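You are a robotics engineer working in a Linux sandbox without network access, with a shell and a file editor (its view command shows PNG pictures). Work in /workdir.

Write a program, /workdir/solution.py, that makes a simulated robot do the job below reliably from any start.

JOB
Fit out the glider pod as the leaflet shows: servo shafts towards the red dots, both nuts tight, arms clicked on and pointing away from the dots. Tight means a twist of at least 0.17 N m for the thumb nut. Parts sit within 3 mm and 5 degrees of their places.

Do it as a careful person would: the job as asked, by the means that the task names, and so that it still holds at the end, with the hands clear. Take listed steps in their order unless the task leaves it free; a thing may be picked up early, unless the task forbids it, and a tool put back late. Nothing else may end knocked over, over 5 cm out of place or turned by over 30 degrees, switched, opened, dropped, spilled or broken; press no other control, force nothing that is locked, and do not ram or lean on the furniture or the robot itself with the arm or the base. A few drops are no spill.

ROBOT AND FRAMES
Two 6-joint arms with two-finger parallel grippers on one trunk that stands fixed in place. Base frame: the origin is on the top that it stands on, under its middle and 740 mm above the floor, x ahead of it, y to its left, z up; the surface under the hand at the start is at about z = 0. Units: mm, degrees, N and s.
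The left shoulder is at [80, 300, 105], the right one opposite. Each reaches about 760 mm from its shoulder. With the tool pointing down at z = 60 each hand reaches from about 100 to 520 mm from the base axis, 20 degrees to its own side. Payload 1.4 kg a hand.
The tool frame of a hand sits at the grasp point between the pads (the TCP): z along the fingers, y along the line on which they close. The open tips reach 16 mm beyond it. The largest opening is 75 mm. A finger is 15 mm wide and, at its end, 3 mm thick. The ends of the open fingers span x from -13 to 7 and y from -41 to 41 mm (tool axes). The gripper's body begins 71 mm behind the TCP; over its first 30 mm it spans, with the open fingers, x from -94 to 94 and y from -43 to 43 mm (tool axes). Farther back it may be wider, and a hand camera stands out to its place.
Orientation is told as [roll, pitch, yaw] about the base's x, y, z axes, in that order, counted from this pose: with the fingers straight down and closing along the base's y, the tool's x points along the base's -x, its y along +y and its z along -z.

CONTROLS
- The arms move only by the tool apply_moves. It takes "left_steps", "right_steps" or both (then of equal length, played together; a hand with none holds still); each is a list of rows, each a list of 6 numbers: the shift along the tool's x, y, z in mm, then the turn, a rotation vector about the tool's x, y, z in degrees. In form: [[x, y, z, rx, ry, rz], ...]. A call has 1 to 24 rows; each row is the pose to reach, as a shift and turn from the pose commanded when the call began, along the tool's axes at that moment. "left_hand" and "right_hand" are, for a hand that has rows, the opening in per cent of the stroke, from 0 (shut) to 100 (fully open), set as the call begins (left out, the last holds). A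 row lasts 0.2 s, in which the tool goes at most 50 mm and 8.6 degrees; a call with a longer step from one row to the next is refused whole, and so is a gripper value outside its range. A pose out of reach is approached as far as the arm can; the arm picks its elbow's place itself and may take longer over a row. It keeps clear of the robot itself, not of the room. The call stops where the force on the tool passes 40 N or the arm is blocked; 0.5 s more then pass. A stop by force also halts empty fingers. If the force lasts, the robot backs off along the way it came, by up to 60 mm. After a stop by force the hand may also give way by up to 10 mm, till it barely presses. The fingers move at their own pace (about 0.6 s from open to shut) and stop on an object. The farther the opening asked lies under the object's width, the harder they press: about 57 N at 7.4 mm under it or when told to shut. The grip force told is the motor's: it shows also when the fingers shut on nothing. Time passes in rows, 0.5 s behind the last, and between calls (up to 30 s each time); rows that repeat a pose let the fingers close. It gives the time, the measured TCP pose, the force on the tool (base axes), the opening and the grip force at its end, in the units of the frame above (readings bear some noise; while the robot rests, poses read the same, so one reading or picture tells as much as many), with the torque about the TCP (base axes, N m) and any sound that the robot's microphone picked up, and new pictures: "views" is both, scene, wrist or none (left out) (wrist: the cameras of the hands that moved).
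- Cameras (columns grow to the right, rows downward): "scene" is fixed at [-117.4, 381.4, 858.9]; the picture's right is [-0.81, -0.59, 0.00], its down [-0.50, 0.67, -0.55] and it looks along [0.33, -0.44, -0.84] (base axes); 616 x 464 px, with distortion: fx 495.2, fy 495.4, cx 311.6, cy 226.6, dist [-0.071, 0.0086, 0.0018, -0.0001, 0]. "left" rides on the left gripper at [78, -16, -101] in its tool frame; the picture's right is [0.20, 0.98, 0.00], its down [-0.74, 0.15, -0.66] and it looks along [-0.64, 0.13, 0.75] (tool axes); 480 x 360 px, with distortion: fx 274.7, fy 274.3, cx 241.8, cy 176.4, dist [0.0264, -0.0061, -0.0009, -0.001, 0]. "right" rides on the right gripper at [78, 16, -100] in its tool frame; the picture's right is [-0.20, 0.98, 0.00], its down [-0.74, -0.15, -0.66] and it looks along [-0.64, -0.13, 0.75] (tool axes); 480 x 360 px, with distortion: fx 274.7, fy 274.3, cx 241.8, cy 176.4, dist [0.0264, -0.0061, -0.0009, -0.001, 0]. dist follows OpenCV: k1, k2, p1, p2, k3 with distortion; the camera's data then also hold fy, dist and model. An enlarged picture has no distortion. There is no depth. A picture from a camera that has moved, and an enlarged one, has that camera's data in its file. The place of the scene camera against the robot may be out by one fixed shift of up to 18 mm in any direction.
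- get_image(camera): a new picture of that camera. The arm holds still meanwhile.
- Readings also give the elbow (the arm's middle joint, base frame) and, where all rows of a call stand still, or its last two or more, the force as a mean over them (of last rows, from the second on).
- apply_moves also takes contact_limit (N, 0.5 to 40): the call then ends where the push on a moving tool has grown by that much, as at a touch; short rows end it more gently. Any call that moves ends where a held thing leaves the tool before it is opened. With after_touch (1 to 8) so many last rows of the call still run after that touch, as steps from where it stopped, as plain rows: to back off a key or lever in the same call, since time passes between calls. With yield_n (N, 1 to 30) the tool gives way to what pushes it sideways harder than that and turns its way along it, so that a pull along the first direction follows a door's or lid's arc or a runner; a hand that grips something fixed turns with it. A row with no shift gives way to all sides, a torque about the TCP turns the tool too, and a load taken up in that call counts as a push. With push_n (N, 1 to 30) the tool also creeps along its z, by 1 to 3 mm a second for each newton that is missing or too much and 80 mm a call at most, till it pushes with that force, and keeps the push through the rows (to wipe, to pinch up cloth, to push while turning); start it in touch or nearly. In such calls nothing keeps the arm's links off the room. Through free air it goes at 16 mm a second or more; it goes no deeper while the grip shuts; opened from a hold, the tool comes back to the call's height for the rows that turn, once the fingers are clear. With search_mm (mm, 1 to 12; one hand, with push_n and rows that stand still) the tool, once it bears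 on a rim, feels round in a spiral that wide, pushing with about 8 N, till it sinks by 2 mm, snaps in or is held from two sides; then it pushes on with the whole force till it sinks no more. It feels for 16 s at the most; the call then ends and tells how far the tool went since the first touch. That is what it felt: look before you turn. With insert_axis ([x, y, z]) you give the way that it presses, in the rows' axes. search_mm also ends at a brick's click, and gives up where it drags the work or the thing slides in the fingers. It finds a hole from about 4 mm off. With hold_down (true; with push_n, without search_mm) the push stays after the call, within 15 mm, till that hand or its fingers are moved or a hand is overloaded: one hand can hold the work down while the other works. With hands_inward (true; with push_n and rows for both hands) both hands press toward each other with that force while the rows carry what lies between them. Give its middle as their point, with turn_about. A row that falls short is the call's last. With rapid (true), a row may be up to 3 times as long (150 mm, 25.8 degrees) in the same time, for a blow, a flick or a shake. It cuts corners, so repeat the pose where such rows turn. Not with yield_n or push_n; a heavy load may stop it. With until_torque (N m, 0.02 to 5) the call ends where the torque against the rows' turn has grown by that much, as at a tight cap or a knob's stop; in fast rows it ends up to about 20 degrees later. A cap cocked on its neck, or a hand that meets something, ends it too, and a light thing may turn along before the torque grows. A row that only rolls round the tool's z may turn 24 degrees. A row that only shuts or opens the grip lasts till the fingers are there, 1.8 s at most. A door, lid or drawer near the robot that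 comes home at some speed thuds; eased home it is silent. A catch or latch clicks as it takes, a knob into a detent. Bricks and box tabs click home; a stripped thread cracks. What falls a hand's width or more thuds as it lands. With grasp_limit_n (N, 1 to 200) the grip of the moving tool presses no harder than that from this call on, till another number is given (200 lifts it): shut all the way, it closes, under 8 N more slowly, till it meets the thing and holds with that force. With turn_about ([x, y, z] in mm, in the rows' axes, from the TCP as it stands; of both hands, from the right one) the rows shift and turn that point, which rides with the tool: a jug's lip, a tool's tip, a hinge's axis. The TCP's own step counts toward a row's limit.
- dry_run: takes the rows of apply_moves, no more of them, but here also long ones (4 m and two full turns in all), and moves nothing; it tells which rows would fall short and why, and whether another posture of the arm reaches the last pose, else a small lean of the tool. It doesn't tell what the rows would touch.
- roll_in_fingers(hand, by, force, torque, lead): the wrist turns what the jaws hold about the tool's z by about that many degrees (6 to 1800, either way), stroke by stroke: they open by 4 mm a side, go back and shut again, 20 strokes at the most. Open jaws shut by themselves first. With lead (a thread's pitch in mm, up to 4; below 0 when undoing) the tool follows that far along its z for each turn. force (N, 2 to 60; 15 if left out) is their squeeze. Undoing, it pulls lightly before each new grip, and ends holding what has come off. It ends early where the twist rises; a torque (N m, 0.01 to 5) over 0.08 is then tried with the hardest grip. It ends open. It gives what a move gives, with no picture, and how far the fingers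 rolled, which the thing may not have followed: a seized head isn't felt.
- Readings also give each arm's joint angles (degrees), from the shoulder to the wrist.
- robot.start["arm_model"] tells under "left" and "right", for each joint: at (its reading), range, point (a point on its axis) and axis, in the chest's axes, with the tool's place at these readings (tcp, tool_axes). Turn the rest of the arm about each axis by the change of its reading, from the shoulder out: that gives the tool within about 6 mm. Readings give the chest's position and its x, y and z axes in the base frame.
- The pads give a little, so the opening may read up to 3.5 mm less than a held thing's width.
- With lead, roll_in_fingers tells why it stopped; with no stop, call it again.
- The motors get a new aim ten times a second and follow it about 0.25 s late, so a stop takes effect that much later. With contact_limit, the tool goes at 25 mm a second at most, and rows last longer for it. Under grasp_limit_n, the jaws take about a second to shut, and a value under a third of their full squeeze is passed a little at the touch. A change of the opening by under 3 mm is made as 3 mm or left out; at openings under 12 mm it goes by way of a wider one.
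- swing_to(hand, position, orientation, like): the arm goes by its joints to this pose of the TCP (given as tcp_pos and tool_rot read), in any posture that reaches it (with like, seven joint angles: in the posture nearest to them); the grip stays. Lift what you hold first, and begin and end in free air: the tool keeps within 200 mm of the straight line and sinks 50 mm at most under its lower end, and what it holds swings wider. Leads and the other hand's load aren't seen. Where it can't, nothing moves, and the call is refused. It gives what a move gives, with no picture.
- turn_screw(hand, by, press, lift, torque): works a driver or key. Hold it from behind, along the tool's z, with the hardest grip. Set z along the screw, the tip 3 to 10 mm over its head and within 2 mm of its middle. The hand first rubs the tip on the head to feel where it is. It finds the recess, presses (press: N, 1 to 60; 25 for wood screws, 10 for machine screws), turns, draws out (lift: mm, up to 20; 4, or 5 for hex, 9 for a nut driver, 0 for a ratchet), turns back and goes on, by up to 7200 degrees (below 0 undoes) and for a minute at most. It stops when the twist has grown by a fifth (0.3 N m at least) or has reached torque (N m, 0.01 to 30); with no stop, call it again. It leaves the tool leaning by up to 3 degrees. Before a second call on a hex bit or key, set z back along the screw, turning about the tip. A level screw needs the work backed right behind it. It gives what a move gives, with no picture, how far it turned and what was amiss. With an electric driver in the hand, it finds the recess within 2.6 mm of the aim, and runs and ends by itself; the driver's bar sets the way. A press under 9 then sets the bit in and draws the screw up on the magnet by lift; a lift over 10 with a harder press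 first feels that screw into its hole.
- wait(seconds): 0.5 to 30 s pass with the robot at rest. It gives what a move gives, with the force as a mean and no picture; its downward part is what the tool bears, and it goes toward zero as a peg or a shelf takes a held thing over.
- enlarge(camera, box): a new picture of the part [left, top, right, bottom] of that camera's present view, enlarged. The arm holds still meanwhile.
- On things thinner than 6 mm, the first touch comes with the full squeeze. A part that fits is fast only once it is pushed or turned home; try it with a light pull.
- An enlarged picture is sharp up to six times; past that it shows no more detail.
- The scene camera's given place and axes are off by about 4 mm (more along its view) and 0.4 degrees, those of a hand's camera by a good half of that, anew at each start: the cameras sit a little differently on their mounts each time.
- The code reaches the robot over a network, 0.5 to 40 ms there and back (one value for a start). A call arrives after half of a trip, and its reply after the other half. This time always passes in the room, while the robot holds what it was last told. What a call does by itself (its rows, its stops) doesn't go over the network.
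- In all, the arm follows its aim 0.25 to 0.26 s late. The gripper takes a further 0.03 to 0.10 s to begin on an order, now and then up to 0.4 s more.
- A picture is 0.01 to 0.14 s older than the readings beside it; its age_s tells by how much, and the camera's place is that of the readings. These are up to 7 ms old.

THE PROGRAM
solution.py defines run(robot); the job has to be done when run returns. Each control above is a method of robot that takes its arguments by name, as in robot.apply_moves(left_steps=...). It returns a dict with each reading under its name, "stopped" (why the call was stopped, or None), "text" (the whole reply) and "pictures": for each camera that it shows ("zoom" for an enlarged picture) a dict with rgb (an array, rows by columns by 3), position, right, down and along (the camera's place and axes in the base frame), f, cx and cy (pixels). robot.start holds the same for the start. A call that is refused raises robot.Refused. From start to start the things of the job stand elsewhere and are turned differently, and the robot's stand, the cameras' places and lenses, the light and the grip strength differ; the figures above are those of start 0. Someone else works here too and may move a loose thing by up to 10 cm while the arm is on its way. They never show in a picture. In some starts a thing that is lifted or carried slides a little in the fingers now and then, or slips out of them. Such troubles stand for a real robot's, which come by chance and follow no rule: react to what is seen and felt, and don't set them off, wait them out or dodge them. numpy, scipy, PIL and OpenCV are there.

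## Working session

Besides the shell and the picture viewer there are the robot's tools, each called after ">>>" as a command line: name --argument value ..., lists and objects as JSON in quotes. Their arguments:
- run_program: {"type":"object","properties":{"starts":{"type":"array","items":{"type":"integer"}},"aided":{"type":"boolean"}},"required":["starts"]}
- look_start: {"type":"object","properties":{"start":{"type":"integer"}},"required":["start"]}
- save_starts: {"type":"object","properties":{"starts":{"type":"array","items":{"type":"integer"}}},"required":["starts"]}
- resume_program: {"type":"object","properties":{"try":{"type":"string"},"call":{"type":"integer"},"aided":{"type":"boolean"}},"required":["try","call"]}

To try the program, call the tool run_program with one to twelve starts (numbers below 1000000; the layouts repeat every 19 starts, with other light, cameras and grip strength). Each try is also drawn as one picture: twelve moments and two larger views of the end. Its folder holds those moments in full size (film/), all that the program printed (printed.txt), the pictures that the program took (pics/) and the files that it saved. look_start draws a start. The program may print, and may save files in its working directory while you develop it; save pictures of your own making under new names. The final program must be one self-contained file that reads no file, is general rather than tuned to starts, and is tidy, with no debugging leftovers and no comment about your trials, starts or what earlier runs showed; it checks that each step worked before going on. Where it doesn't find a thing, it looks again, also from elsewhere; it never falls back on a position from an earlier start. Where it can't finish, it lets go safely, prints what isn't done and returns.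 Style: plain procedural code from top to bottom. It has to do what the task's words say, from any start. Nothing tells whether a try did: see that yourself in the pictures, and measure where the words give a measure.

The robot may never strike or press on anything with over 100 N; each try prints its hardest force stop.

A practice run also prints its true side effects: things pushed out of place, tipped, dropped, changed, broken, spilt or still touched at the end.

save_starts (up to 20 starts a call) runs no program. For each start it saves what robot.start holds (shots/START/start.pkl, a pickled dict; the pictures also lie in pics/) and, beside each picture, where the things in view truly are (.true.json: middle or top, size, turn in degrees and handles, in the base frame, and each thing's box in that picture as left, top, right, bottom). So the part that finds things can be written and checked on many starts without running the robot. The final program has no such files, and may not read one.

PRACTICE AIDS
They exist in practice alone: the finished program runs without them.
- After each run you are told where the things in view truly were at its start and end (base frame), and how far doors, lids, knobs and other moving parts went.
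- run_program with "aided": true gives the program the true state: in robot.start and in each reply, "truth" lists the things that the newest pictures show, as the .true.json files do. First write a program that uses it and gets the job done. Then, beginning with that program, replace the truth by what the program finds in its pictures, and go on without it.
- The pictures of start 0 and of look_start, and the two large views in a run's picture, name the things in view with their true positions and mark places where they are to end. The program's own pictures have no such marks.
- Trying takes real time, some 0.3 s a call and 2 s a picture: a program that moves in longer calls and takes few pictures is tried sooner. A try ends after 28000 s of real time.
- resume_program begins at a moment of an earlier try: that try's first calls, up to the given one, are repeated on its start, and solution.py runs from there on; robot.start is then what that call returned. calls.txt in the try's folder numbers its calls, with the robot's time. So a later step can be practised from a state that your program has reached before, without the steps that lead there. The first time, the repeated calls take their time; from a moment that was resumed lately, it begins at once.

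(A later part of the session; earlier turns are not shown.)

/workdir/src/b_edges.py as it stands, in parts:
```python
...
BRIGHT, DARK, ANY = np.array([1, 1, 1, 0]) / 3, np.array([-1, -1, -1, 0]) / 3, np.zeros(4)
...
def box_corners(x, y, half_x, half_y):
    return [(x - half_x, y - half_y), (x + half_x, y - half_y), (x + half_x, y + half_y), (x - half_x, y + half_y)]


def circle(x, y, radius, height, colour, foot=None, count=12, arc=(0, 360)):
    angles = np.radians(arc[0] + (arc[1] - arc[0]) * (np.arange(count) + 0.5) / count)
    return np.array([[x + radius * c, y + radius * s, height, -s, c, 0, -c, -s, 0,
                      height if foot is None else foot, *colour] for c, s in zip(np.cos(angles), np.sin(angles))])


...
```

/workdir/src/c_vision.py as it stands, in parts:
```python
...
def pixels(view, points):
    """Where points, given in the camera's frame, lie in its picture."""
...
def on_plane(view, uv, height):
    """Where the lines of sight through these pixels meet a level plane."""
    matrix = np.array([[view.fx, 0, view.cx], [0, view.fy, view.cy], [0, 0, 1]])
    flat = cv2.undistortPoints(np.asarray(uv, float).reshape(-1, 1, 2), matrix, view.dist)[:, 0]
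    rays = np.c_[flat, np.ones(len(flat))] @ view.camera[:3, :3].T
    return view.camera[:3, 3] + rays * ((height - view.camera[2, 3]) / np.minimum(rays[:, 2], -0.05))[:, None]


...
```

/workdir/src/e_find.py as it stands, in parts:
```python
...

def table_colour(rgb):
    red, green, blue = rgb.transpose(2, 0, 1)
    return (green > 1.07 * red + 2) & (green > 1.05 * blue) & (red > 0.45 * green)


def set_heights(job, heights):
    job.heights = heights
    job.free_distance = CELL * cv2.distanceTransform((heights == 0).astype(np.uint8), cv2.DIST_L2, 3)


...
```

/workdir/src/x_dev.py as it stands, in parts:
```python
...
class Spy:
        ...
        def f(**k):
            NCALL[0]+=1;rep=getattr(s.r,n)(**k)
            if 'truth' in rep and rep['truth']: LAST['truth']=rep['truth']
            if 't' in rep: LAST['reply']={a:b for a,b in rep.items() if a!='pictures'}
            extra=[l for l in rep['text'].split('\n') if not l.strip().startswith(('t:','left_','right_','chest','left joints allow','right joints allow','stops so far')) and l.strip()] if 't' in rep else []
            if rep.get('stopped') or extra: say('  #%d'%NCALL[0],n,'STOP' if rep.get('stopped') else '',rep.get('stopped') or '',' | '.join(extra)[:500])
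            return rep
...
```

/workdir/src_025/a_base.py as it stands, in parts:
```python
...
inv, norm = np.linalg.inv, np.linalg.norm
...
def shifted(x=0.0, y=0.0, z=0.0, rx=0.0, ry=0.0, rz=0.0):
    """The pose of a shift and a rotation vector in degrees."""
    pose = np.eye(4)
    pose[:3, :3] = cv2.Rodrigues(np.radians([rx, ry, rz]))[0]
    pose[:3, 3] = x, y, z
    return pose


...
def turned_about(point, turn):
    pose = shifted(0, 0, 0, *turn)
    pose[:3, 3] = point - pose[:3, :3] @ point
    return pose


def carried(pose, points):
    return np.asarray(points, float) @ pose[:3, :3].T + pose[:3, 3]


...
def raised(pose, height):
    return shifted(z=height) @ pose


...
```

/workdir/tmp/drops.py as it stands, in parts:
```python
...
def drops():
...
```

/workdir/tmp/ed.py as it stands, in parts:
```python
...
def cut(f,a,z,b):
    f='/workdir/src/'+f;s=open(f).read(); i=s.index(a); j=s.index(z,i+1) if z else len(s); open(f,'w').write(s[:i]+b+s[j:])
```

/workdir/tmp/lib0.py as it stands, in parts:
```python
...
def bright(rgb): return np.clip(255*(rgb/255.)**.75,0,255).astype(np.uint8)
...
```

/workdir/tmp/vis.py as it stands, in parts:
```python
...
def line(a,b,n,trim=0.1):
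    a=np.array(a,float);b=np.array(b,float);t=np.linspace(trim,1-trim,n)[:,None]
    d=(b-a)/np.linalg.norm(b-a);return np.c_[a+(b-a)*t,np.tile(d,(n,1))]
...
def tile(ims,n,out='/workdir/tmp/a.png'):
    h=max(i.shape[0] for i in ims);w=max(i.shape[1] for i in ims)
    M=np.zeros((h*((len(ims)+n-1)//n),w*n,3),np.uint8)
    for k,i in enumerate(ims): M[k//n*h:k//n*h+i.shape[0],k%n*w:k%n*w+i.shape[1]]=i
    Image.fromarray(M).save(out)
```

```bash
cd /workdir && cat src/x_dev.py src/x_exp.py src/x_drop.py tmp/drops.py tmp/lib0.py tmp/sm.py tmp/ovm.py tmp/ed.py
```

```text
import pickle,time,sys,os
np.set_printoptions(precision=2,suppress=True,linewidth=200)
VIEWS=[];NCALL=[0];LAST={};FITS=[]
def say(*a): print(*[('%.2f'%x if isinstance(x,float) else x) for x in a],file=LOG,flush=True)
LOG=open('log.txt','w')
class Spy:
    def __init__(s,r): s.r=r;s.start=r.start;s.Refused=r.Refused
    def __getattr__(s,n):
        def f(**k):
            NCALL[0]+=1;rep=getattr(s.r,n)(**k)
            if 'truth' in rep and rep['truth']: LAST['truth']=rep['truth']
            if 't' in rep: LAST['reply']={a:b for a,b in rep.items() if a!='pictures'}
            extra=[l for l in rep['text'].split('\n') if not l.strip().startswith(('t:','left_','right_','chest','left joints allow','right joints allow','stops so far')) and l.strip()] if 't' in rep else []
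            if rep.get('stopped') or extra: say('  #%d'%NCALL[0],n,'STOP' if rep.get('stopped') else '',rep.get('stopped') or '',' | '.join(extra)[:500])
            return rep
        return f
_look=look
def look(*a,**k):
    v=_look(*a,**k);VIEWS.append([SimpleNamespace(**{**vars(x),'rgb':x.rgb.astype(np.uint8),'channels':None,'hand':x.hand.name}) for x in v])
    for x in v: x.index=len(VIEWS)-1
    return v
_fit=fit
def fit(views,outline,guess,spread,reach,solids=(),pivot=np.eye(4)):
    f=_fit(views,outline,guess,spread,reach,solids,pivot);who=sys._getframe(1).f_code.co_name
    if who not in('<listcomp>','spot','<genexpr>'):
        say('    v%d'%views[0].index,who,'sh',float(f.share),f.hits,as_step(inv(guess@pivot)@f.pose@pivot))
        FITS.append(dict(view=views[0].index,who=who,cams=[v.camera for v in views],outline=outline,guess=guess,spread=spread,reach=reach,solids=list(solids),pivot=pivot,pose=f.pose))
    return f
def dump(job):
    r=job.robot;job.robot=None;pickle.dump((VIEWS,FITS,job),open('views.pkl','wb'));job.robot=r
def checkpoint(job,*more):
    r=job.robot;job.robot=None;pickle.dump((job,more),open('ck_%d.pkl'%NCALL[0],'wb'));job.robot=r;say('CK',NCALL[0])
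def restore(robot,run,call):
    job,more=pickle.load(open('/workdir/runs/%s/ck_%d.pkl'%(run,call),'rb'));job.robot=Spy(robot);NCALL[0]=call
    if 'left_tcp_pos' in robot.start: [take_readings(h,robot.start) for h in job.hands]
    return (job,*more)
def state(hand,tag='',goal=None):
    r=LAST['reply'];h=hand.name
    say('  #%d'%NCALL[0],tag,'' if goal is None else as_step(inv(goal)@true_tool(hand)@(hand.held.in_hand if hand.held else np.eye(4))),'F',np.array(r[h+'_ft_force']),'M',np.array(r[h+'_moment']),'w',r[h+'_gripper_width'],r[h+'_grasp_force'],'t',r['t'])
def truth(name):
    for t in LAST.get('truth',[]):
        if name in t['name']: say('     truth',t['name'],t['centre'],t['yaw'],t['tilt'],t['foot_top_z'])
def spy(name,after):
    f=globals()[name]
    def g(*a,**k):
        r=f(*a,**k);after(r,*a,**k);return r
    globals()[name]=g
spy('twist',lambda r,job,hand,turn: say('    twist',turn,r,hand.width))
spy('choose',lambda w,job,kind,goal: say('WAY #%d'%NCALL[0],kind,w.hand.name,w.grip.width,w.grip.lean,w.final,w.thing.pose[:3,3],float(yaw_of(w.thing.pose))))
spy('pick',lambda r,job,w: state(w.hand,'pick %s'%r))
spy('line_up',lambda r,job,h,p: state(h,'lined %s'%r,p))
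spy('push',lambda r,job,h,f,**k: state(h,'push %s %s'%(f,k or ''),LAST['goal']))
spy('enter',lambda r,job,w: state(w.hand,'enter %s'%r,w.pose))
spy('screw_down',lambda r,job,w: say('  screw',r))
spy('click_on',lambda r,job,h: state(h,'click %s'%r,LAST['goal']))
spy('tighten_again',lambda r,job,w: say('  again',r))
_stand=stand
def stand(job,hand,rows,opening=None,**k):
    z=true_tool(hand)[2,3];r=_stand(job,hand,rows,opening,**k);fr=sys._getframe(1)
    if fr.f_code.co_name=='grasp' and opening==0: say('    shut dz',float(z-fr.f_locals['tool'][2,3]),as_step(inv(fr.f_locals['tool'])@true_tool(hand))[:3],hand.width)
    return r
spy('come_near',lambda r,job,h,tool,g: state(h,'near %s %s'%(r,h.joints),raised(tool,g.over)))
_glide=glide
def glide(job,hand,target,*a,**k):
    r=_glide(job,hand,target,*a,**k)
    if sys._getframe(1).f_code.co_name=='grasp' and norm(true_tool(hand)[:3,3]-target[:3,3])>3: state(hand,'  off %s'%hand.joints,target)
    return r
spy('in_place',lambda r,job,h,t,g: say('  in_place',r,as_step(inv(g)@t.pose)))
spy('survey',lambda r,job,h,*a: say('  survey',h.name))
spy('take_stock',lambda r,job: (say('stock',[(t.kind+'?'*(t.state=='doubtful'),*np.round(t.pose[:2,3]).astype(int).tolist()) for t in job.things]),checkpoint(job)))
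spy('fit_part',lambda r,job,k,g: (job.__dict__.setdefault('done',[]).append(r),checkpoint(job)))
_install=install
def install(job,way): LAST['goal']=way.pose;return _install(job,way)
_new_job=new_job
def new_job(robot):
    if RESUME:
        job=restore(robot,*RESUME)[0];job.heard=[]
    else: job=_new_job(Spy(robot))
    LAST['job']=job;return job
_take_stock=take_stock
def take_stock(job):
    if not RESUME: _take_stock(job)
_fit_part=fit_part
def fit_part(job,kind,goal):
    for w in getattr(job,'done',[]):
        if w.thing.kind==kind and apart(w.pose,goal)<15: return w
    return _fit_part(job,kind,goal)
_tighten_again=tighten_again
def tighten_again(job,way): return any(w.thing.kind=='arm' for w in getattr(job,'done',[])) or _tighten_again(job,way)
_run=run
def run(robot):
    try: _run(robot)
    finally: dump(LAST['job']);say('END',NCALL[0])

spy('low_route',lambda p,job,h,end: say('  low', None if p is None else ' '.join('%d'%carried(posed(h,j),hand_points(h.width,h.held))[:,2].min() for j in p)))
spy('look_around',lambda r,job,h,p: say('  around',p,[(t.kind+'?'*(t.state=='doubtful'),*np.round(t.pose[:3,3]).astype(int).tolist()) for t in job.things if t.state!='fitted']))

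_passable=passable
def passable(job,hand,path):
    r=_passable(job,hand,path)
    if not r and sys._getframe(1).f_code.co_name=='low_route': say('  impassable')
    return r

def run(robot):
    job=new_job(robot)
    try:
        take_stock(job);seed=int(abs(job.pod.pose[0,3])*1000);rng=np.random.default_rng(seed)
        for k,(kind,goal) in enumerate(goals(job.pod.pose)):
            ways=[w for w in (plan(job,t,goal) for t in job.things if t.kind==kind and t.state=='loose') if w]
            if not ways: say('noway',kind);continue
            way=job.way=min(ways,key=lambda w:w.cost);hand,thing=way.hand,way.thing
            say('WAY #%d'%NCALL[0],kind,hand.name,way.grip.width,way.grip.lean,way.final,thing.pose[:3,3])
            if not pick(job,way): empty_hand(job,way);continue
            low=kind=='frame' or (kind in('arm','nut') and k%2==0 and k!=8)
            height=16 if low else 55;az=rng.uniform(0,2*np.pi) if kind in('arm','nut') else 0;tilt=0 if low else rng.uniform(30,60)*rng.choice([-1,1])
            end=None
            if kind=='frame': places=[thing.pose[:3,3]*(1,1,0)+(d,0,0) for d in (85,70)]
            else: places=[p for p in free_places(job,thing,thing.pose[:3,3]*(1,1,0)) if on_map(job.free_distance,p)>45]
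            for place in places:
                for roll in (0,45,-45,90,-90):
                    for sg in (1,-1):
                        pose=shifted(*place[:2],height,rz=yaw_of(thing.pose) if kind=='frame' else bearing(hand,place)+roll-yaw_of(way.grip.pose@DOWN))@shifted(rx=sg*tilt*np.cos(az),ry=sg*tilt*np.sin(az))
                        tool=pose@inv(thing.in_hand);pts=carried(tool,hand_points(75,thing))
                        if end is None and pts[:,2].min()>8 and clearance(job,pts)>12 and lifted(hand,tool) is not None: end=solve(hand,tool,2)
                if end is not None: break
            if end is None: say('noplace',kind);empty_hand(job,way);continue
            travel(job,hand,end);stand(job,hand,3,way.grip.width+(5 if low else 20));hand.held=None;thing.state='fitted'
            thing.pose=shifted(*place[:2],rz=yaw_of(thing.pose))
            say('DROP',kind,height,tilt,place,float(yaw_of(thing.pose)))
            for roll in (0,50):
                tool=shifted(*place[:2],85,rz=bearing(hand,place)+roll*hand.side)@DOWN
                if travel(job,hand,lifted(hand,tool,70),75):
                    look(job,hand,place+(0,0,8),55)
                    for t in LAST.get('truth',[]):
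                        if kind in t['name'] and (kind!='servo' or 'arm' not in t['name']) and norm(np.array(t['centre'][:2])-place[:2])<70: say('  T v%d'%(len(VIEWS)-1),t['name'],t['centre'],t['yaw'],t['tilt'],t['size'],t['foot_top_z'])
            for o in job.hands: park(job,o)
    finally: dump(job)
from lib0 import *
import re,json
def drops():
    out=[]
    for s in (112,116,130,131,133,137):
        V,F,job=pickle.load(open(f'/workdir/runs/024_start{s}/views.pkl','rb'));kind=None;last=0
        for l in open(f'/workdir/runs/024_start{s}/log.txt'):
            m=re.search(r' v(\d+) find_held',l)
            if m: last=int(m[1])
            if l.startswith('DROP'):
                kind=l.split()[1];place=np.array(re.search(r'\[(.*)\]',l)[1].split(),float);cur=dict(s=s,kind=kind,place=place,job=job,views=V[last+1:last+3],i=last+1,T=[]);out.append(cur)
            m=re.match(r'  T v(\d+) (.*?) (\[.*?\]) (\S+) (\S+)',l)
            if m: cur['T'].append((json.loads(m[3]),float(m[4]),float(m[5])))
    return out
if __name__=='__main__':
    ims=[]
    for d in drops():
        if not d['views'] or d['kind']=='frame': continue
        v=d['views'][0][1];rgb=cv2.GaussianBlur(v.rgb.astype(np.float32),(0,0),1)
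        ch=rgb/(rgb.sum(2,keepdims=True)+1);tc=np.median(ch[table_colour(rgb)],0)
        m=(norm(ch-tc,axis=2)>0.055).astype(np.uint8)
        im=bright(v.rgb).copy();cv2.drawContours(im,cv2.findContours(m,1,1)[0],-1,(255,0,255),1)
        cv2.putText(im,'%d v%d'%(d['s'],d['i']),(3,24),0,0.9,(255,255,0),2)
        ims.append(cv2.resize(im,(240,180),interpolation=cv2.INTER_AREA))
    tile(ims[:42],7)
import glob as _g
exec(''.join(open(f).read() for f in sorted(_g.glob('/workdir/src/[a-h]_*.py'))))
import pickle
from PIL import Image
np.set_printoptions(precision=2,suppress=True,linewidth=200)
from vis import tile
def bright(rgb): return np.clip(255*(rgb/255.)**.75,0,255).astype(np.uint8)
def overlay(view,outline,pose,sc=1,solids=()):
    im=cv2.resize(bright(view.rgb),None,fx=sc,fy=sc,interpolation=cv2.INTER_CUBIC)
    for u in (edge_places(view,visible_part(view,outline,pose,solids),pose)[1]+.5)*sc-.5: cv2.circle(im,(int(u[0]*8),int(u[1]*8)),8,(255,0,255),-1,cv2.LINE_AA,3)
    return im
# sm.py RUN : one-line-per-event summary of the troubles in each try
import glob,re,sys,os
for d in sorted(glob.glob(f'/workdir/runs/{sys.argv[1]}_start*'),key=lambda s:int(s.split('start')[1])):
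    L=open(d+'/log.txt').read().split('\n');out=[];lined=0
    for l in L:
        w=l.split()
        if l.startswith('WAY'): out.append(' |%s%s%s%s%s'%(w[2][0],w[1],w[3][0].upper(),'' if w[5]=='0' else '/'+w[5],'' if w[6]=='True' else ' relay'));lined=0;shut=0
        elif ' lined ' in l:
            lined+=1
            if 'False' in l: out.append('LINE!')
            elif lined>1: out.append('re')
        elif 'shut dz' in l:
            shut+=1
            if shut>1: out.append('g')
        elif re.search('(pick|enter|click|screw|in_place|again) False',l): out.append(re.search('(pick|enter|click|screw|in_place|again) False',l)[1].upper()+'!')
        elif 'STOP' in l and 'torque grew' not in l: out.append('STOP(%s %s)'%(w[0],re.sub(r'.*?hand\): ','',l,count=1)[:48]))
        elif 'leant' in l: out.append('LEANT'+w[0])
        elif 'heard' in l and 'snap' not in l: out.append('H(%s)'%re.search('heard:? (.{0,20})',l)[1])
        elif 'survey' in l and out: out.append('survey')
    print(d.split('start')[1],open(d+'/printed.txt').read().strip()[-90:].replace('\n',' '),'::',' '.join(out)[:int(sys.argv[2]) if len(sys.argv)>2 else 520])
# ovm.py ncols scale RUN:view[:0|1] ...  overlays logged fits (last fit per view) from several runs
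from lib0 import *
import sys,functools
@functools.lru_cache(1)
def load(r): return pickle.load(open(f'/workdir/runs/{r}/views.pkl','rb'))
ims=[]
for a in sys.argv[3:]:
    r,*ij=a.split(':');i,j=(list(map(int,ij))+[-1])[:2];V,F,_=load(r.replace('_','_start'));v=V[i][j];im=bright(v.rgb).copy()
    fs={f['who']:f for f in F if f['view']==i}
    for f,col in zip(fs.values(),[(255,0,255),(0,255,255),(255,128,0)]):
        v.camera=f['cams'][j]
        for u in edge_places(v,visible_part(v,f['outline'],f['guess'],f['solids']),f['pose'])[1]: cv2.circle(im,(int(u[0]*8),int(u[1]*8)),9,col,-1,cv2.LINE_AA,3)
    s=float(sys.argv[2]);im=cv2.resize(im,None,fx=s,fy=s,interpolation=cv2.INTER_AREA)
    cv2.putText(im,a,(3,14),0,0.5,(255,0,255),1);ims.append(im)
tile(ims,int(sys.argv[1]))
def sub(f,a,b):
    f='/workdir/src/'+f;s=open(f).read(); assert s.count(a)==1,(f,s.count(a),a); open(f,'w').write(s.replace(a,b))
def cut(f,a,z,b):
    f='/workdir/src/'+f;s=open(f).read(); i=s.index(a); j=s.index(z,i+1) if z else len(s); open(f,'w').write(s[:i]+b+s[j:])
```

```bash
cd /workdir && OMP_NUM_THREADS=1 python tmp/drops.py | tail -40; ls runs; ls runs/025 | head -20
```

```text
002_start1
003_start1
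004_start1
005_start1
006_start0
006_start4
006_start9
007_start1
008_start1
009_start0
009_start11
009_start4
009_start9
010_start1
011_start1
012_start1
012_start9
013_start1
014_start1
015_start1
016_start1
017_start1
018_start1
019_start1
020_start100
020_start101
020_start102
020_start103
020_start104
020_start105
020_start106
020_start107
020_start108
020_start109
020_start110
020_start111
021_start1
022_start112
022_start113
022_start114
022_start115
022_start116
022_start117
022_start118
022_start119
022_start120
022_start121
022_start123
022_start126
023_start112
024_start112
024_start116
024_start130
024_start131
024_start133
024_start137
025_start112
025_start114
025_start116
025_start117
025_start121
025_start123
025_start140
025_start141
025_start143
025_start144
025_start146
025_start148
026_start112
027_start112
028_start112
029_start112
030_start112
031_start112
032_start112ls: cannot access 'runs/025': No such file or directory
```

View /workdir/tmp/a.png

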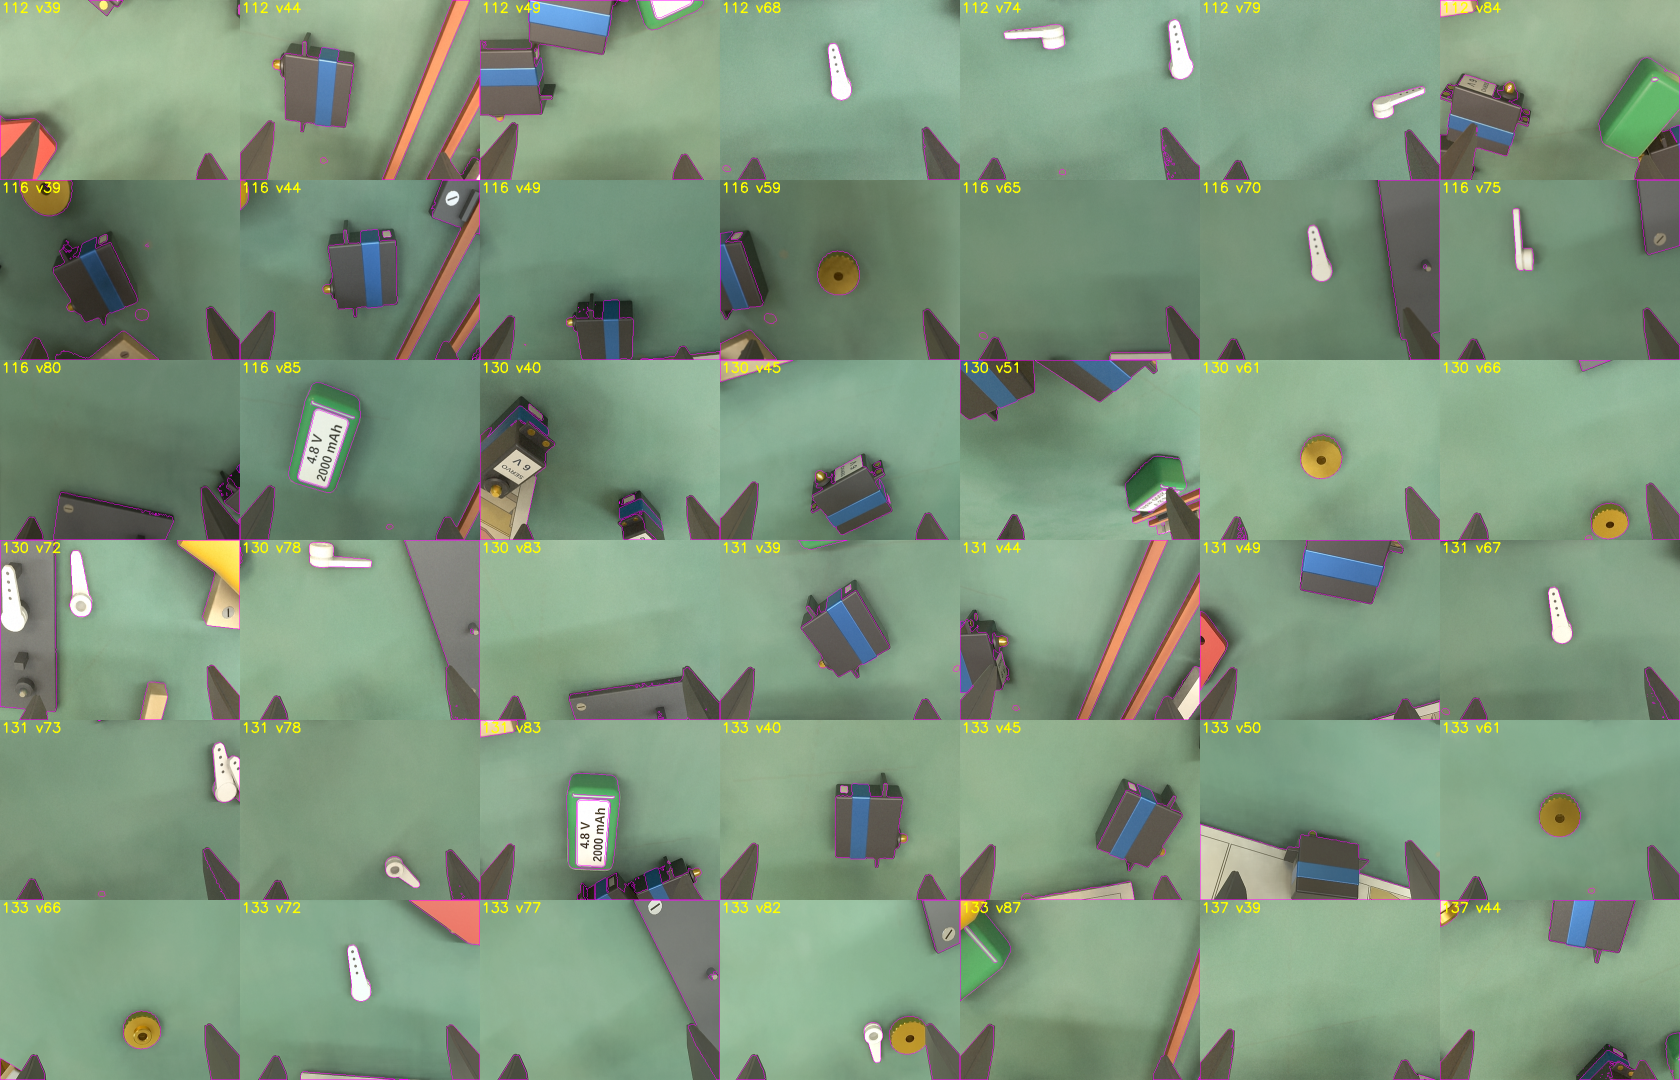

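```bash
cd /workdir && python tmp/sm.py 025 420; grep -l "left the\|leaves\|slipped\|thud" runs/02[025]*/log.txt | wc -l; grep -h "STOP" runs/02[025]*/log.txt | grep -v "torque grew" | sed 's/#[0-9]*//; s/[0-9.]\+/N/g' | cut -c1-150 | sort | uniq -c | sort -rn | head
```

```text
112 Stopped: the nut doesn't go into its place. Not fitted: nut (1), arm (3), battery (1). ::  |s#134L  |s#182L  |s#228L relay  |s#257L  |f#308R  |n#384R/-45 relay PICK!  |n#430R/-24 relay PICK!  |n#483R survey survey  |n#723R/-34 relay PICK! survey survey  |n#818R/-24 relay STOP(#819 the arm was blocked (arm near the robot's body);) PICK! survey survey  |n#902R/-34 relay PICK! survey survey  |n#997R/-24 relay STOP(#998 the arm was blocked (arm near the robot's body);) PICK! survey survey  |n#1081R/-34 relay 
114 The pod is fitted out. ::  |s#120L  |s#157L  |s#210R/12  |f#264R  |n#386R g  |n#631R relay  |n#660L g g  |a#833R  |a#882R  |a#933R/-12 re  |b#1029L
116 The pod is fitted out. ::  |s#120R  |s#171L  |s#215L relay  |s#264L  |f#314R  |n#412R LINE! ENTER!  |n#506R LINE! ENTER!  |n#602R LINE! ENTER!  |n#701R LINE! ENTER!  |n#796R LINE! ENTER!  |n#893R LINE! ENTER!  |n#984R IN_PLACE! g  |n#1142R relay PICK!  |n#1157R relay g g  |n#1202L g  |a#1366R  |a#1432R  |a#1484R  |b#1547L/12
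117 The pod is fitted out. ::  |s#154R g  |s#220L  |s#268R/12  |f#308R  |n#398R  |n#577R g  |a#752R  |a#810R  |a#867R/-24 re  |b#947L
121 The pod is fitted out. ::  |s#125L/12 g  |s#181L  |s#225L/24  |f#265R  |n#319R  |n#449R/12 relay PICK!  |n#469R/24 relay  |n#496L g  |a#664R  |a#713R  |a#779R  |b#826R/24 LINE! ENTER! STOP(#851 the held thing left the tool; the commanded pose)  |b#862L
123 The pod is fitted out. ::  |s#118L  |s#154L/12  |s#192L relay  |s#224L  |f#267L  |n#320R g STOP(#342 the held thing left the tool; the commanded pose)  |n#434R g g  |n#656R relay  |n#767L g  |a#927R/12 re  |a#1017R/12  |a#1086L/12  |b#1134L
140 The pod is fitted out. ::  |s#124L/12  |s#171L  |s#226L/34  |f#264R  |n#316R  |n#456R/12 relay g  |n#486L g  |a#664R  |a#718R  |a#781R  |b#840R/24
141 The pod is fitted out. ::  |s#119R g  |s#161L g  |s#219L/12 g  |f#268R  |n#501R  |n#731R g  |a#883R  |a#939R  |a#999R re  |b#1086R
143 The pod is fitted out. ::  |s#119L  |s#156L/24 g g  |s#209L relay  |s#260L/12 relay  |s#306L  |f#356R  |n#488R  |n#723R relay  |n#874L g g  |a#1029R  |a#1090R/12  |a#1146R/12  |b#1215L
144 The pod is fitted out. ::  |s#118L  |s#155L g g  |s#198L  |f#235L g  |n#287R PICK!  |n#302R PICK!  |n#310R  |n#442L g  |a#602R/12  |a#663L/24  |a#720L/24  |b#777L
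146 The pod is fitted out. ::  |s#124L  |s#176L/24  |s#242L/12 relay STOP(#262 the held thing left the tool; the commanded pose) survey survey  |s#335L  |f#373R  |n#416R  |n#557R/-12 relay  |n#690L g  |a#840R  |a#901R  |a#951R/12  |b#1002L
148 to be found within reach. Not fitted: servo (2), frame (1), nut (2), arm (3), battery (1). ::  |s#120R STOP(#138 the held thing left the tool; the commanded pose)  |s#148L/12 g  |s#188R/12 PICK! LEANT#217 LEANT#218 LEANT#220 LEANT#221 LEANT#222 LEANT#224 survey survey survey survey survey survey
8
      5    apply_moves STOP stopped in row N (right hand): the arm was blocked (arm near the robot's body); the commanded pose is now the measured one stopped
      4    apply_moves STOP stopped in row N (right hand): the held thing left the tool; the commanded pose is now the measured one stopped in row N (right ha
      4    apply_moves STOP stopped in row N (left hand): the held thing left the tool; the commanded pose is now the measured one stopped in row N (left hand
      1    apply_moves STOP stopped in row N (right hand): the force on the tool passed its limit at N N (the readings are from after the stop); the commanded
      1    apply_moves STOP stopped in row N (left hand): the held thing left the tool; the commanded pose is now the measured one heard: thud | stopped in ro
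      1    apply_moves STOP stopped in row N (left hand): the force on the tool passed its limit at N N (the readings are from after the stop); the commanded 
      1    apply_moves STOP stopped in row N (left hand): it sank and bears again, or is held from two sides; the commanded pose is now the measured one the l
```

```bash
cd /workdir
cat > tmp/t_col.py <<'E'
from drops import *
import matplotlib; matplotlib.use('Agg'); import matplotlib.pyplot as plt
X=[];C=[]
rng=np.random.default_rng(0)
for d in drops():
    for vs in d['views'][:1]:
        v=vs[0];rgb=cv2.GaussianBlur(v.rgb.astype(np.float32),(0,0),0.8)
        t=np.median(rgb[table_colour(rgb)],0)
        L=np.log((rgb+12)/(t+12));f=np.dstack([L[...,0]-L[...,1],L[...,2]-L[...,1],L[...,1]])
        g=cv2.morphologyEx(f,cv2.MORPH_GRADIENT,np.ones((3,3),np.uint8)).max(2)<0.2
        ok=g&~v.hidden&((norm(f[...,:2],axis=2)>0.12)|(rng.random(g.shape)<0.03))
        i=rng.permutation(ok.sum())[:1500];X.append(f[ok][i]);C.append(rgb[ok][i]/255)
X=np.vstack(X);C=np.clip(np.vstack(C),0,1)
fig,a=plt.subplots(1,2,figsize=(15,7));
for ax,(i,j) in zip(a,((0,1),(0,2))): ax.set_facecolor('#ffd0ff');ax.scatter(X[:,i],X[:,j],c=C,s=2);ax.grid()
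plt.tight_layout();plt.savefig('a.png',dpi=80)
E
cd tmp && OMP_NUM_THREADS=1 python t_col.py
```

```text
Traceback (most recent call last):
  File "/workdir/tmp/t_col.py", line 2, in <module>
    import matplotlib; matplotlib.use('Agg'); import matplotlib.pyplot as plt
    ^^^^^^^^^^^^^^^^^
ModuleNotFoundError: No module named 'matplotlib'
```

```bash
cd /workdir/tmp && python - <<'E'
s=open('t_col.py').read()
s=s.replace("import matplotlib; matplotlib.use('Agg'); import matplotlib.pyplot as plt\n","")
s=s[:s.index('fig,a=')]+'''
ims=[]
for j,(lo,hi) in ((1,(-1.6,1.0)),(2,(-2,1.3))):
    im=np.full((600,640,3),(255,208,255),np.uint8)
    P=lambda x,y:(int((x+1.0)/2.6*640),int((hi-y)/(hi-lo)*600))
    for g in np.arange(-2,2,0.2):
        cv2.line(im,P(g,lo),P(g,hi),(220,170,220));cv2.line(im,P(-2,g),P(2,g),(220,170,220))
        cv2.putText(im,'%.1f'%g,(P(g,lo)[0]-10,595),0,0.35,(0,0,0));cv2.putText(im,'%.1f'%g,(0,P(0,g)[1]),0,0.35,(0,0,0))
    for x,c in zip(X,C): cv2.circle(im,P(x[0],x[j]),1,(c*255).tolist(),-1)
    ims.append(im)
tile(ims,2)
'''
open('t_col.py','w').write(s)
E
OMP_NUM_THREADS=1 python t_col.py
```

```text
(no output)
```

View /workdir/tmp/a.png

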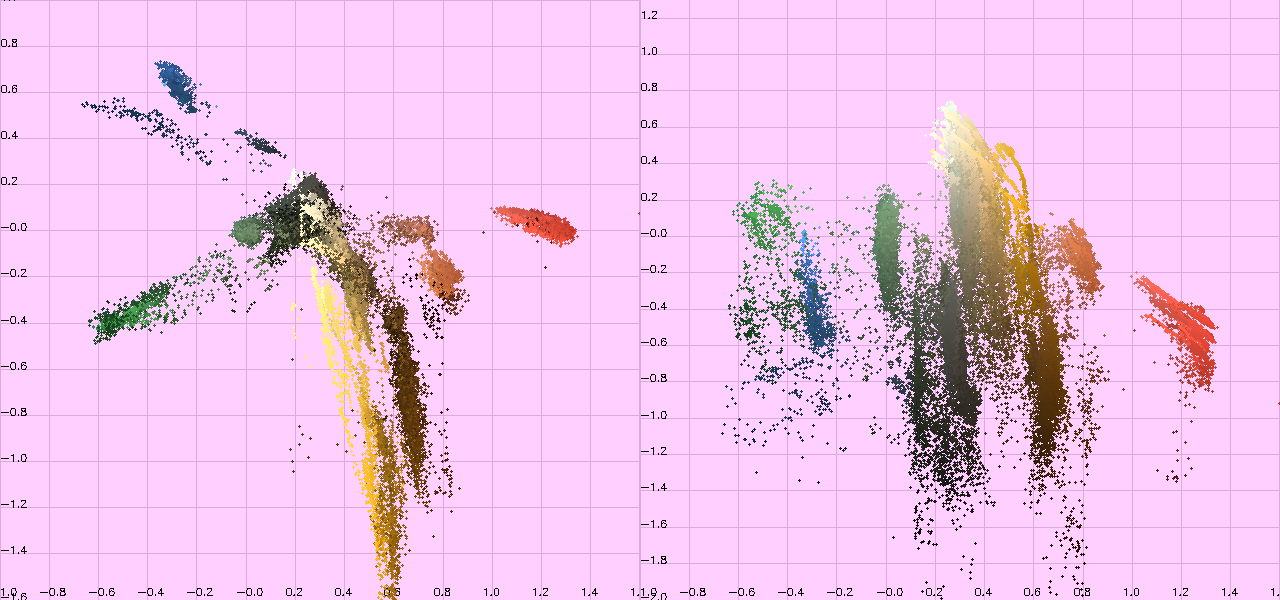

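```bash
cd /workdir && cp -r src src_032 && cat > src/c_wshapes.py <<'E'


# ---------------------------------------------------------------- telling how a thing lies that may have tumbled
# A shape is a list of convex pieces, each given by its corners. A stripe is a list of faces in another colour.

def prism(corners, low, high):
    return np.array([(x, y, z) for x, y in corners for z in (low, high)])


def ring(x, radius, count=16):
    return circle(x, 0, radius, 0, ANY, count=count)[:, :2]


def band(corners, low, high):
    return [np.array([(*a, low), (*b, low), (*b, high), (*a, high)]) for a, b in zip(corners, corners[1:] + corners[:1])]


SHAPES = {
    "servo": [prism(box_corners(0, 0, 20, 10), 0, 39), prism(box_corners(0, 0, 27, 8.8), 26.8, 29.4), prism(ring(10, 3), 39, 45)],
    "nut": [prism(ring(0, 12), 5.4, 13), prism(ring(0, 4.5), 0, 5.4)],
    "arm": [prism(ring(0, 5.8), 0, 10), prism([(0, 5), (-23, 2.9), (-27, 1), (-27, -1), (-23, -2.9), (0, -5)], 6.5, 9.6)],
    "battery": [np.vstack([prism(box_corners(0, 0, 26 - x, 14.5 - y), z, 29 - z) for x, y, z in 4 - 4 * np.eye(3)])],
}
STRIPES = {"servo": band(box_corners(0, 0, 20, 10), 10.7, 20.6), "battery": [prism(box_corners(0, 0, 21, 8.85), 29, 29)[::2]]}
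CENTRES = {"servo": (0, 0, 16), "nut": (0, 0, 9), "arm": (-8, 0, 7), "battery": (0, 0, 14.5)}
# The ways a thing can lie: its turn from upright, its turn after the next step back there, and how it is gripped
# for that step: the tool's turn on it, the point between the pads and its width there.
LIES = {
    "servo": [((side * 90, 0, 0), (0, 0, 0), 90, (0, 0, 28), 54) for side in (-1, 1)]
    + [((0, side * 76, 0), (0, 0, 0), 0, (-side * 4, 0, 19), 20) for side in (-1, 1)],
    "nut": [((0, turn, 0), (0, 90 * (turn > 90), 0), 0, (0, 0, 9.2), 24) for turn in (35, 90, 180)],
    "arm": [((side * 90, 0, 0), (0, 0, 0), 90, (-10.5, 0, 8), 33) for side in (-1, 1)]
    + [((0, turn, 0), (0, after, 0), 0, (0, 0, 5), 11.6) for turn, after in ((-16, 0), (-180, -80))],
    "battery": [((turn, 0, 0), (turn - 90, 0, 0), 90, (0, 0, 14.5), 52) for turn in (90, 180)]
    + [((0, 90, 0), (0, 0, 0), 0, (0, 0, 14.5), 29)],
}


def table_colour(rgb):
    red, green, blue = rgb.transpose(2, 0, 1)
    return (green > 1.07 * red + 2) & (green > 1.05 * blue) & (red > 0.45 * green)


def colour_masks(view, kind):
    """Where the view has the colours of this kind's shape, of its stripe and of its most telling part."""
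    rgb = cv2.GaussianBlur(view.rgb, (0, 0), 0.6)
    table = np.median(rgb[table_colour(rgb)], 0) if table_colour(rgb).any() else rgb.mean((0, 1))
    red, light, blue = np.log((rgb + 12) / (table + 12)).transpose(2, 0, 1)
    red, blue = red - light, blue - light
    grey, azure = (red > 0.13) & (red < 0.55) & (blue > -0.15), blue - red > 0.45
    white, brass, green = grey & (light > 0.05), (red > 0.15) & (red < 0.8) & (blue < -0.25), (red < -0.1) & (red + blue < -0.35)
    return {"servo": (grey | azure | brass | (light < -0.9), azure, azure), "nut": (brass | (light < -1), brass, brass),
            "arm": (grey & (light > -0.5), white, white), "battery": (green | grey, white, green)}[kind]


def at_rest(kind, pose):
    """The pose raised or lowered till the thing touches the table."""
    return raised(pose, -carried(pose, np.vstack(SHAPES[kind]))[:, 2].min())


def painted(view, pose, pieces, votes):
    """The sum of the votes in the pixels that these pieces cover, and their number."""
    hulls = [cv2.convexHull((16 * pixels(view, carried(inv(view.camera) @ pose, piece))).astype(np.int32)) for piece in pieces]
    mask = np.zeros(votes.shape, np.uint8)
    for hull in hulls:
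        cv2.fillConvexPoly(mask, hull, 1, shift=4)
    count = cv2.countNonZero(mask)
    return np.array([cv2.mean(votes, mask)[0] * count, count])


def likeness(ballots, kind, pose):
    """How many square mm more speak for the thing at this pose than against it, and how many it covers."""
    total = np.zeros(2)
    for view, shape_votes, stripe_votes in ballots:
        eye = carried(inv(pose), view.camera[:3, 3])
        faces = [face for face in STRIPES.get(kind, []) if np.cross(face[1] - face[0], face[2] - face[1]) @ (eye - face[0]) > 0]
        counts = painted(view, pose, SHAPES[kind], shape_votes) + (painted(view, pose, faces, stripe_votes) if faces else 0)
        total += counts * (carried(inv(view.camera), carried(pose, CENTRES[kind]))[2] / view.fx) ** 2
    return total


def ballots_for(views, kind):
    return [(view, *(((2 * mask - 1) * ~view.hidden).astype(np.int8) for mask in colour_masks(view, kind)[:2])) for view in views]


def climb(ballots, kind, pose, ways, strides):
    """Shifts and turns a pose in these ways, by ever shorter strides, while the thing gets more like what the views show."""
    best = likeness(ballots, kind, pose)
    for stride in strides:
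        for _ in range(6):
            steps = [sign * stride * np.array(way) for way in ways for sign in (1, -1)]
            poses = [shifted(*step[:3]) @ turned_about(carried(pose, CENTRES[kind]), step[3:]) @ pose for step in steps]
            scores = [likeness(ballots, kind, one) for one in poses]
            k = np.argmax(np.array(scores)[:, 0])
            if scores[k][0] <= best[0]:
                break
            best, pose = scores[k], poses[k]
    return SimpleNamespace(pose=pose, score=best[0], share=best[0] / max(best[1], 1))


def lie_at(views, kind, point):
    """The likeliest way that a thing lies near this point; upright, its lie is None."""
    ballots, ways, found = ballots_for(views, kind), [(1, 0, 0, 0, 0, 0), (0, 1, 0, 0, 0, 0), (0, 0, 0, 0, 0, 4)], []
    for lie in [None] + LIES[kind]:
        pose = at_rest(kind, shifted(0, 0, 0, *(lie[0] if lie else (0, 0, 0))) @ shifted(*-np.array(CENTRES[kind])))
        tries = [climb(ballots, kind, shifted(*point[:2], rz=turn) @ pose, ways, (4,)) for turn in range(0, 360, 30)]
        found.append(climb(ballots, kind, max(tries, key=lambda one: one.score).pose, ways, (2, 1, 0.5, 0.25)))
        found[-1].lie = lie
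    return found


def blobs(view, kind):
    """The points on the table under patches that have this kind's telling colour and could be as large as it."""
    span = np.ptp(np.vstack(SHAPES[kind]), axis=0).max()
    mask = cv2.morphologyEx((colour_masks(view, kind)[2] & ~view.hidden).astype(np.uint8), cv2.MORPH_OPEN, np.ones((2, 2), np.uint8))
    found = []
    for contour in cv2.findContours(mask, cv2.RETR_EXTERNAL, cv2.CHAIN_APPROX_SIMPLE)[0]:
        (x, y), sides, _ = cv2.minAreaRect(on_plane(view, contour, CENTRES[kind][2])[:, :2].astype(np.float32))
        if cv2.contourArea(contour) > 25 and 0.4 * span < max(sides) < 1.7 * span and norm(view.camera[:2, 3] - (x, y)) < 350:
            found.append(np.array([x, y, 0]))
    return found
E
python - <<'E'
import sys;sys.path.insert(0,'tmp')
from ed import *
cut('e_find.py','def table_colour','def set_heights','')
E
cat > tmp/t_lie.py <<'E'
from drops import *
import sys,time
ims=[];which=int(sys.argv[2]) if len(sys.argv)>2 else 0
for d in drops():
    if len(d['views'])<2 or d['kind']!=sys.argv[1]: continue
    kind=d['kind'];views=[SimpleNamespace(**{**vars(vs[which]),'rgb':vs[which].rgb.astype(np.float32)}) for vs in d['views']]
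    ps=[p for p in blobs(views[0],kind) if norm(p[:2]-d['place'][:2])<65]
    if not ps: print(d['s'],d['i'],'no blob',d['T'][:1]);continue
    p=min(ps,key=lambda p:norm(p-d['place']));t=time.time();F=lie_at(views,kind,p);F.sort(key=lambda f:-f.score);b=F[0]
    c=carried(b.pose,np.vstack(SHAPES[kind]));c=(c.min(0)+c.max(0))/2
    T=min(d['T'],key=lambda t:norm(np.array(t[0])-c)) if d['T'] else None
    print(d['s'],d['i'],'%.1fs'%(time.time()-t),' '.join('%s:%d'%('up' if f.lie is None else ','.join(map(str,f.lie[0][:2])),f.score) for f in F),'sh %.2f'%b.share,'| true',T and (T[2],np.round(c-T[0],1)))
    for v in views:
        im=cv2.resize(bright(v.rgb),None,fx=3,fy=3,interpolation=cv2.INTER_CUBIC)
        for piece in SHAPES[kind]: cv2.polylines(im,[cv2.convexHull((pixels(v,carried(inv(v.camera)@b.pose,piece))*3+1).astype(np.int32))],True,(255,0,255),1)
        u=pixels(v,carried(inv(v.camera),c))*3;h=int(v.fx/274*(180 if kind in('servo','battery') else 110))
        im=cv2.resize(cv2.getRectSubPix(im,(2*h,2*h),tuple(map(float,u))),(160,160),interpolation=cv2.INTER_AREA);cv2.putText(im,'%d v%d'%(d['s'],d['i']),(3,12),0,0.4,(255,255,0),1);ims.append(im)
tile(ims,10)
E
cd tmp; for k in nut arm; do OMP_NUM_THREADS=1 python t_lie.py $k; done
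```

```text
116 59 0.4s up:961 0,35:952 0,180:920 0,90:788 sh 0.91 | true (0.0, array([-12.8,  24.8,  -0.5]))
116 65 no blob []
130 61 0.4s 0,35:1002 up:991 0,180:934 0,90:800 sh 0.95 | true (0.0, array([-8.2, 22.8,  3. ]))
130 66 no blob [([514.0, -366.0, 7.0], 142.0, 0.0)]
133 61 0.4s 0,35:932 up:912 0,180:882 0,90:778 sh 0.88 | true (0.0, array([1.8, 4. , 3. ]))
133 66 0.4s 0,180:857 up:805 0,35:800 0,90:702 sh 0.83 | true (180.0, array([ 3.7,  0.9, -0.5]))
137 60 0.5s 0,35:997 up:982 0,180:954 0,90:790 sh 0.95 | true (0.0, array([3.8, 4.1, 3. ]))
137 65 0.4s 0,180:1045 up:941 0,35:931 0,90:767 sh 0.95 | true (180.0, array([ 4.5,  3.7, -0.5]))
112 68 0.8s up:627 0,-16:591 0,-180:573 -90,0:514 90,0:509 sh 0.96 | true (0.0, array([5.6, 6.2, 0. ]))
112 74 0.7s -90,0:488 0,-180:431 0,-16:405 up:389 90,0:375 sh 0.90 | true (90.0, array([7.7, 3.4, 0.7]))
112 79 0.8s 90,0:604 0,-180:576 0,-16:522 up:521 -90,0:484 sh 0.96 | true (90.0, array([4.4, 1.5, 0.7]))
116 70 0.7s up:648 0,-16:625 0,-180:617 -90,0:530 90,0:516 sh 0.99 | true (0.0, array([-36.7,   2.7,   0. ]))
116 75 0.7s 90,0:510 up:475 0,-16:465 -90,0:434 0,-180:426 sh 0.91 | true (0.0, array([  9. , -29.9,   0.7]))
116 80 no blob [([111.0, -253.0, 6.0], 119.0, 140.0)]
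130 72 0.8s 0,-180:654 up:652 0,-16:643 -90,0:565 90,0:538 sh 0.92 | true (179.0, array([-5.8, 24. ,  0. ]))
130 78 0.7s -90,0:542 0,-180:446 0,-16:442 up:442 90,0:396 sh 0.97 | true (90.0, array([-8.4, 21. ,  0.7]))
130 83 no blob []
131 67 0.7s up:643 0,-16:597 0,-180:596 -90,0:519 90,0:505 sh 0.98 | true (0.0, array([7.6, 5.8, 0. ]))
131 73 no blob [([359.0, -245.0, 5.0], -81.0, 0.0)]
131 78 0.8s 0,-180:607 0,-16:577 up:573 -90,0:561 90,0:546 sh 0.94 | true (179.0, array([10.4, -1.6,  0. ]))
133 72 0.8s up:600 0,-16:554 0,-180:528 90,0:490 -90,0:481 sh 0.93 | true (0.0, array([-2. ,  7.7,  0. ]))
133 77 no blob []
133 82 0.7s 0,-16:563 0,-180:542 up:525 -90,0:462 90,0:447 sh 0.94 | true (179.0, array([1.8, 6.5, 1.4]))
137 71 0.8s 0,-16:642 0,-180:628 up:617 90,0:545 -90,0:516 sh 0.99 | true (16.0, array([4.4, 3.8, 3.4]))
137 76 0.6s 0,-180:604 0,-16:592 up:551 90,0:476 -90,0:474 sh 0.97 | true (179.0, array([3.6, 4.6, 0. ]))
```

```bash
cd /workdir/tmp; for k in nut arm; do OMP_NUM_THREADS=1 python t_lie.py $k 1 | cut -c1-90 | grep -v "no blob"; done; for k in battery servo; do OMP_NUM_THREADS=1 python t_lie.py $k 0 | cut -c1-110; done
```

```text
116 59 0.5s 0,35:918 up:908 0,180:862 0,90:749 sh 0.90 | true (0.0, array([-12.8,  25.5,  
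130 61 0.5s 0,35:953 up:943 0,180:890 0,90:757 sh 0.94 | true (0.0, array([-8.3, 22.8,  3.
133 61 0.5s 0,35:878 up:862 0,180:825 0,90:736 sh 0.86 | true (0.0, array([2.4, 4.5, 3. ])
133 66 0.4s 0,180:735 0,35:705 up:687 0,90:618 sh 0.73 | true (180.0, array([ 4.6,  1.4, -
137 60 0.5s 0,35:923 up:914 0,180:882 0,90:754 sh 0.91 | true (0.0, array([4.2, 3.9, 3. ])
137 65 0.4s 0,180:991 up:877 0,35:873 0,90:722 sh 0.94 | true (180.0, array([ 4.6,  3.8, -
112 68 0.8s up:578 0,-16:534 0,-180:514 90,0:468 -90,0:465 sh 0.94 | true (0.0, array([6.2
112 74 0.8s -90,0:426 0,-180:358 0,-16:330 90,0:313 up:313 sh 0.86 | true (90.0, array([7.
112 79 0.7s 90,0:538 0,-180:479 0,-16:441 up:436 -90,0:408 sh 0.93 | true (90.0, array([4.
116 70 0.7s up:606 0,-16:564 0,-180:546 -90,0:475 90,0:469 sh 0.99 | true (0.0, array([-36
116 75 0.7s 90,0:451 up:397 0,-16:391 -90,0:366 0,-180:349 sh 0.87 | true (0.0, array([  9
130 72 0.7s 0,-180:598 0,-16:593 up:590 -90,0:512 90,0:482 sh 0.90 | true (179.0, array([-
130 78 0.7s -90,0:480 0,-180:376 up:370 0,-16:361 90,0:331 sh 0.93 | true (90.0, array([-8
131 67 0.8s up:584 0,-16:537 0,-180:518 90,0:465 -90,0:462 sh 0.96 | true (0.0, array([7.5
131 73 0.7s 0,-16:321 0,-180:319 up:316 90,0:255 -90,0:238 sh 0.97 | true (12.0, array([ 1
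131 78 0.8s 0,-180:552 0,-16:526 up:520 90,0:502 -90,0:500 sh 0.90 | true (179.0, array([1
133 72 0.8s up:559 0,-16:511 0,-180:492 90,0:456 -90,0:446 sh 0.91 | true (0.0, array([-1.
133 82 0.7s 0,-16:515 0,-180:491 up:476 -90,0:421 90,0:411 sh 0.91 | true (179.0, array([1
137 71 0.8s 0,-16:590 0,-180:570 up:551 90,0:500 -90,0:464 sh 0.97 | true (16.0, array([4.
137 76 0.7s 0,-180:563 0,-16:555 up:510 -90,0:441 90,0:441 sh 0.96 | true (179.0, array([3
112 84 0.8s 180,0:3455 90,0:3455 0,90:2189 up:1949 sh 0.85 | true (180.0, array([-3.3,  8.1, -0.5]))
116 85 0.8s up:4473 180,0:3064 90,0:3064 0,90:1894 sh 0.80 | true (0.0, array([24.7, -6.1, -0.5]))
131 83 0.6s up:3699 90,0:2797 180,0:2797 0,90:1690 sh 0.68 | true (0.0, array([-2.5,  7.6, -0.5]))
133 87 no blob []
112 39 no blob [([258.0, 108.0, 23.0], 21.0, 0.0)]
112 44 1.7s -90,0:3951 90,0:3835 0,-76:2083 0,76:2050 up:1801 sh 0.73 | true (90.0, array([-3.2,  9.8,  0. ]))
112 49 1.8s -90,0:3526 90,0:3493 up:1943 0,76:1832 0,-76:1811 sh 0.85 | true (90.0, array([0.7, 6.1, 0. ]))
116 39 1.7s 90,0:4014 -90,0:3988 up:2180 0,76:2158 0,-76:2130 sh 0.78 | true (90.0, array([-19.8,  19.1,   0. 
116 44 1.9s 90,0:3950 -90,0:3829 0,-76:1925 0,76:1901 up:1841 sh 0.75 | true (90.0, array([31.7,  9.1,  0. ]))
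116 49 1.8s -90,0:3999 90,0:3927 0,76:2712 0,-76:2710 up:2651 sh 0.81 | true (90.0, array([10., -9.,  0.]))
130 40 2.5s up:2595 -90,0:2456 90,0:2456 0,-76:2418 0,76:2418 sh 0.70 | true (0.0, array([-14.1, -90.5,  -0.5]
130 45 2.1s 90,0:3703 -90,0:3648 0,76:1866 0,-76:1817 up:1806 sh 0.72 | true (90.0, array([ 3.1, 22.4,  0. ]))
130 51 2.3s -90,0:2455 90,0:2455 up:1370 0,76:1052 0,-76:1039 sh 0.79 | true None
131 39 1.6s 90,0:3783 -90,0:3693 0,-76:2177 0,76:2162 up:1816 sh 0.72 | true (90.0, array([-4.9, 12.7,  0. ]))
131 44 no blob []
131 49 1.8s -90,0:3911 90,0:3845 up:1850 0,-76:1808 0,76:1768 sh 0.80 | true (90.0, array([1.4, 4.2, 0. ]))
133 40 1.8s -90,0:3755 90,0:3692 0,76:2176 0,-76:2169 up:1842 sh 0.73 | true (90.0, array([-9.8,  7.1,  0. ]))
133 45 1.6s -90,0:3549 90,0:3529 up:1932 0,76:1789 0,-76:1742 sh 0.70 | true (90.0, array([-11.3,   5.5,   0. 
133 50 2.3s 90,0:4063 -90,0:4063 up:3916 0,76:3160 0,-76:3027 sh 0.83 | true (146.0, array([ 4.8,  9.3, -9. ])
137 39 no blob []
137 44 2.2s 90,0:3365 -90,0:3331 up:1971 0,76:1806 0,-76:1780 sh 0.81 | true (90.0, array([-0.7,  3.6,  0. ]))
137 49 no blob []
```

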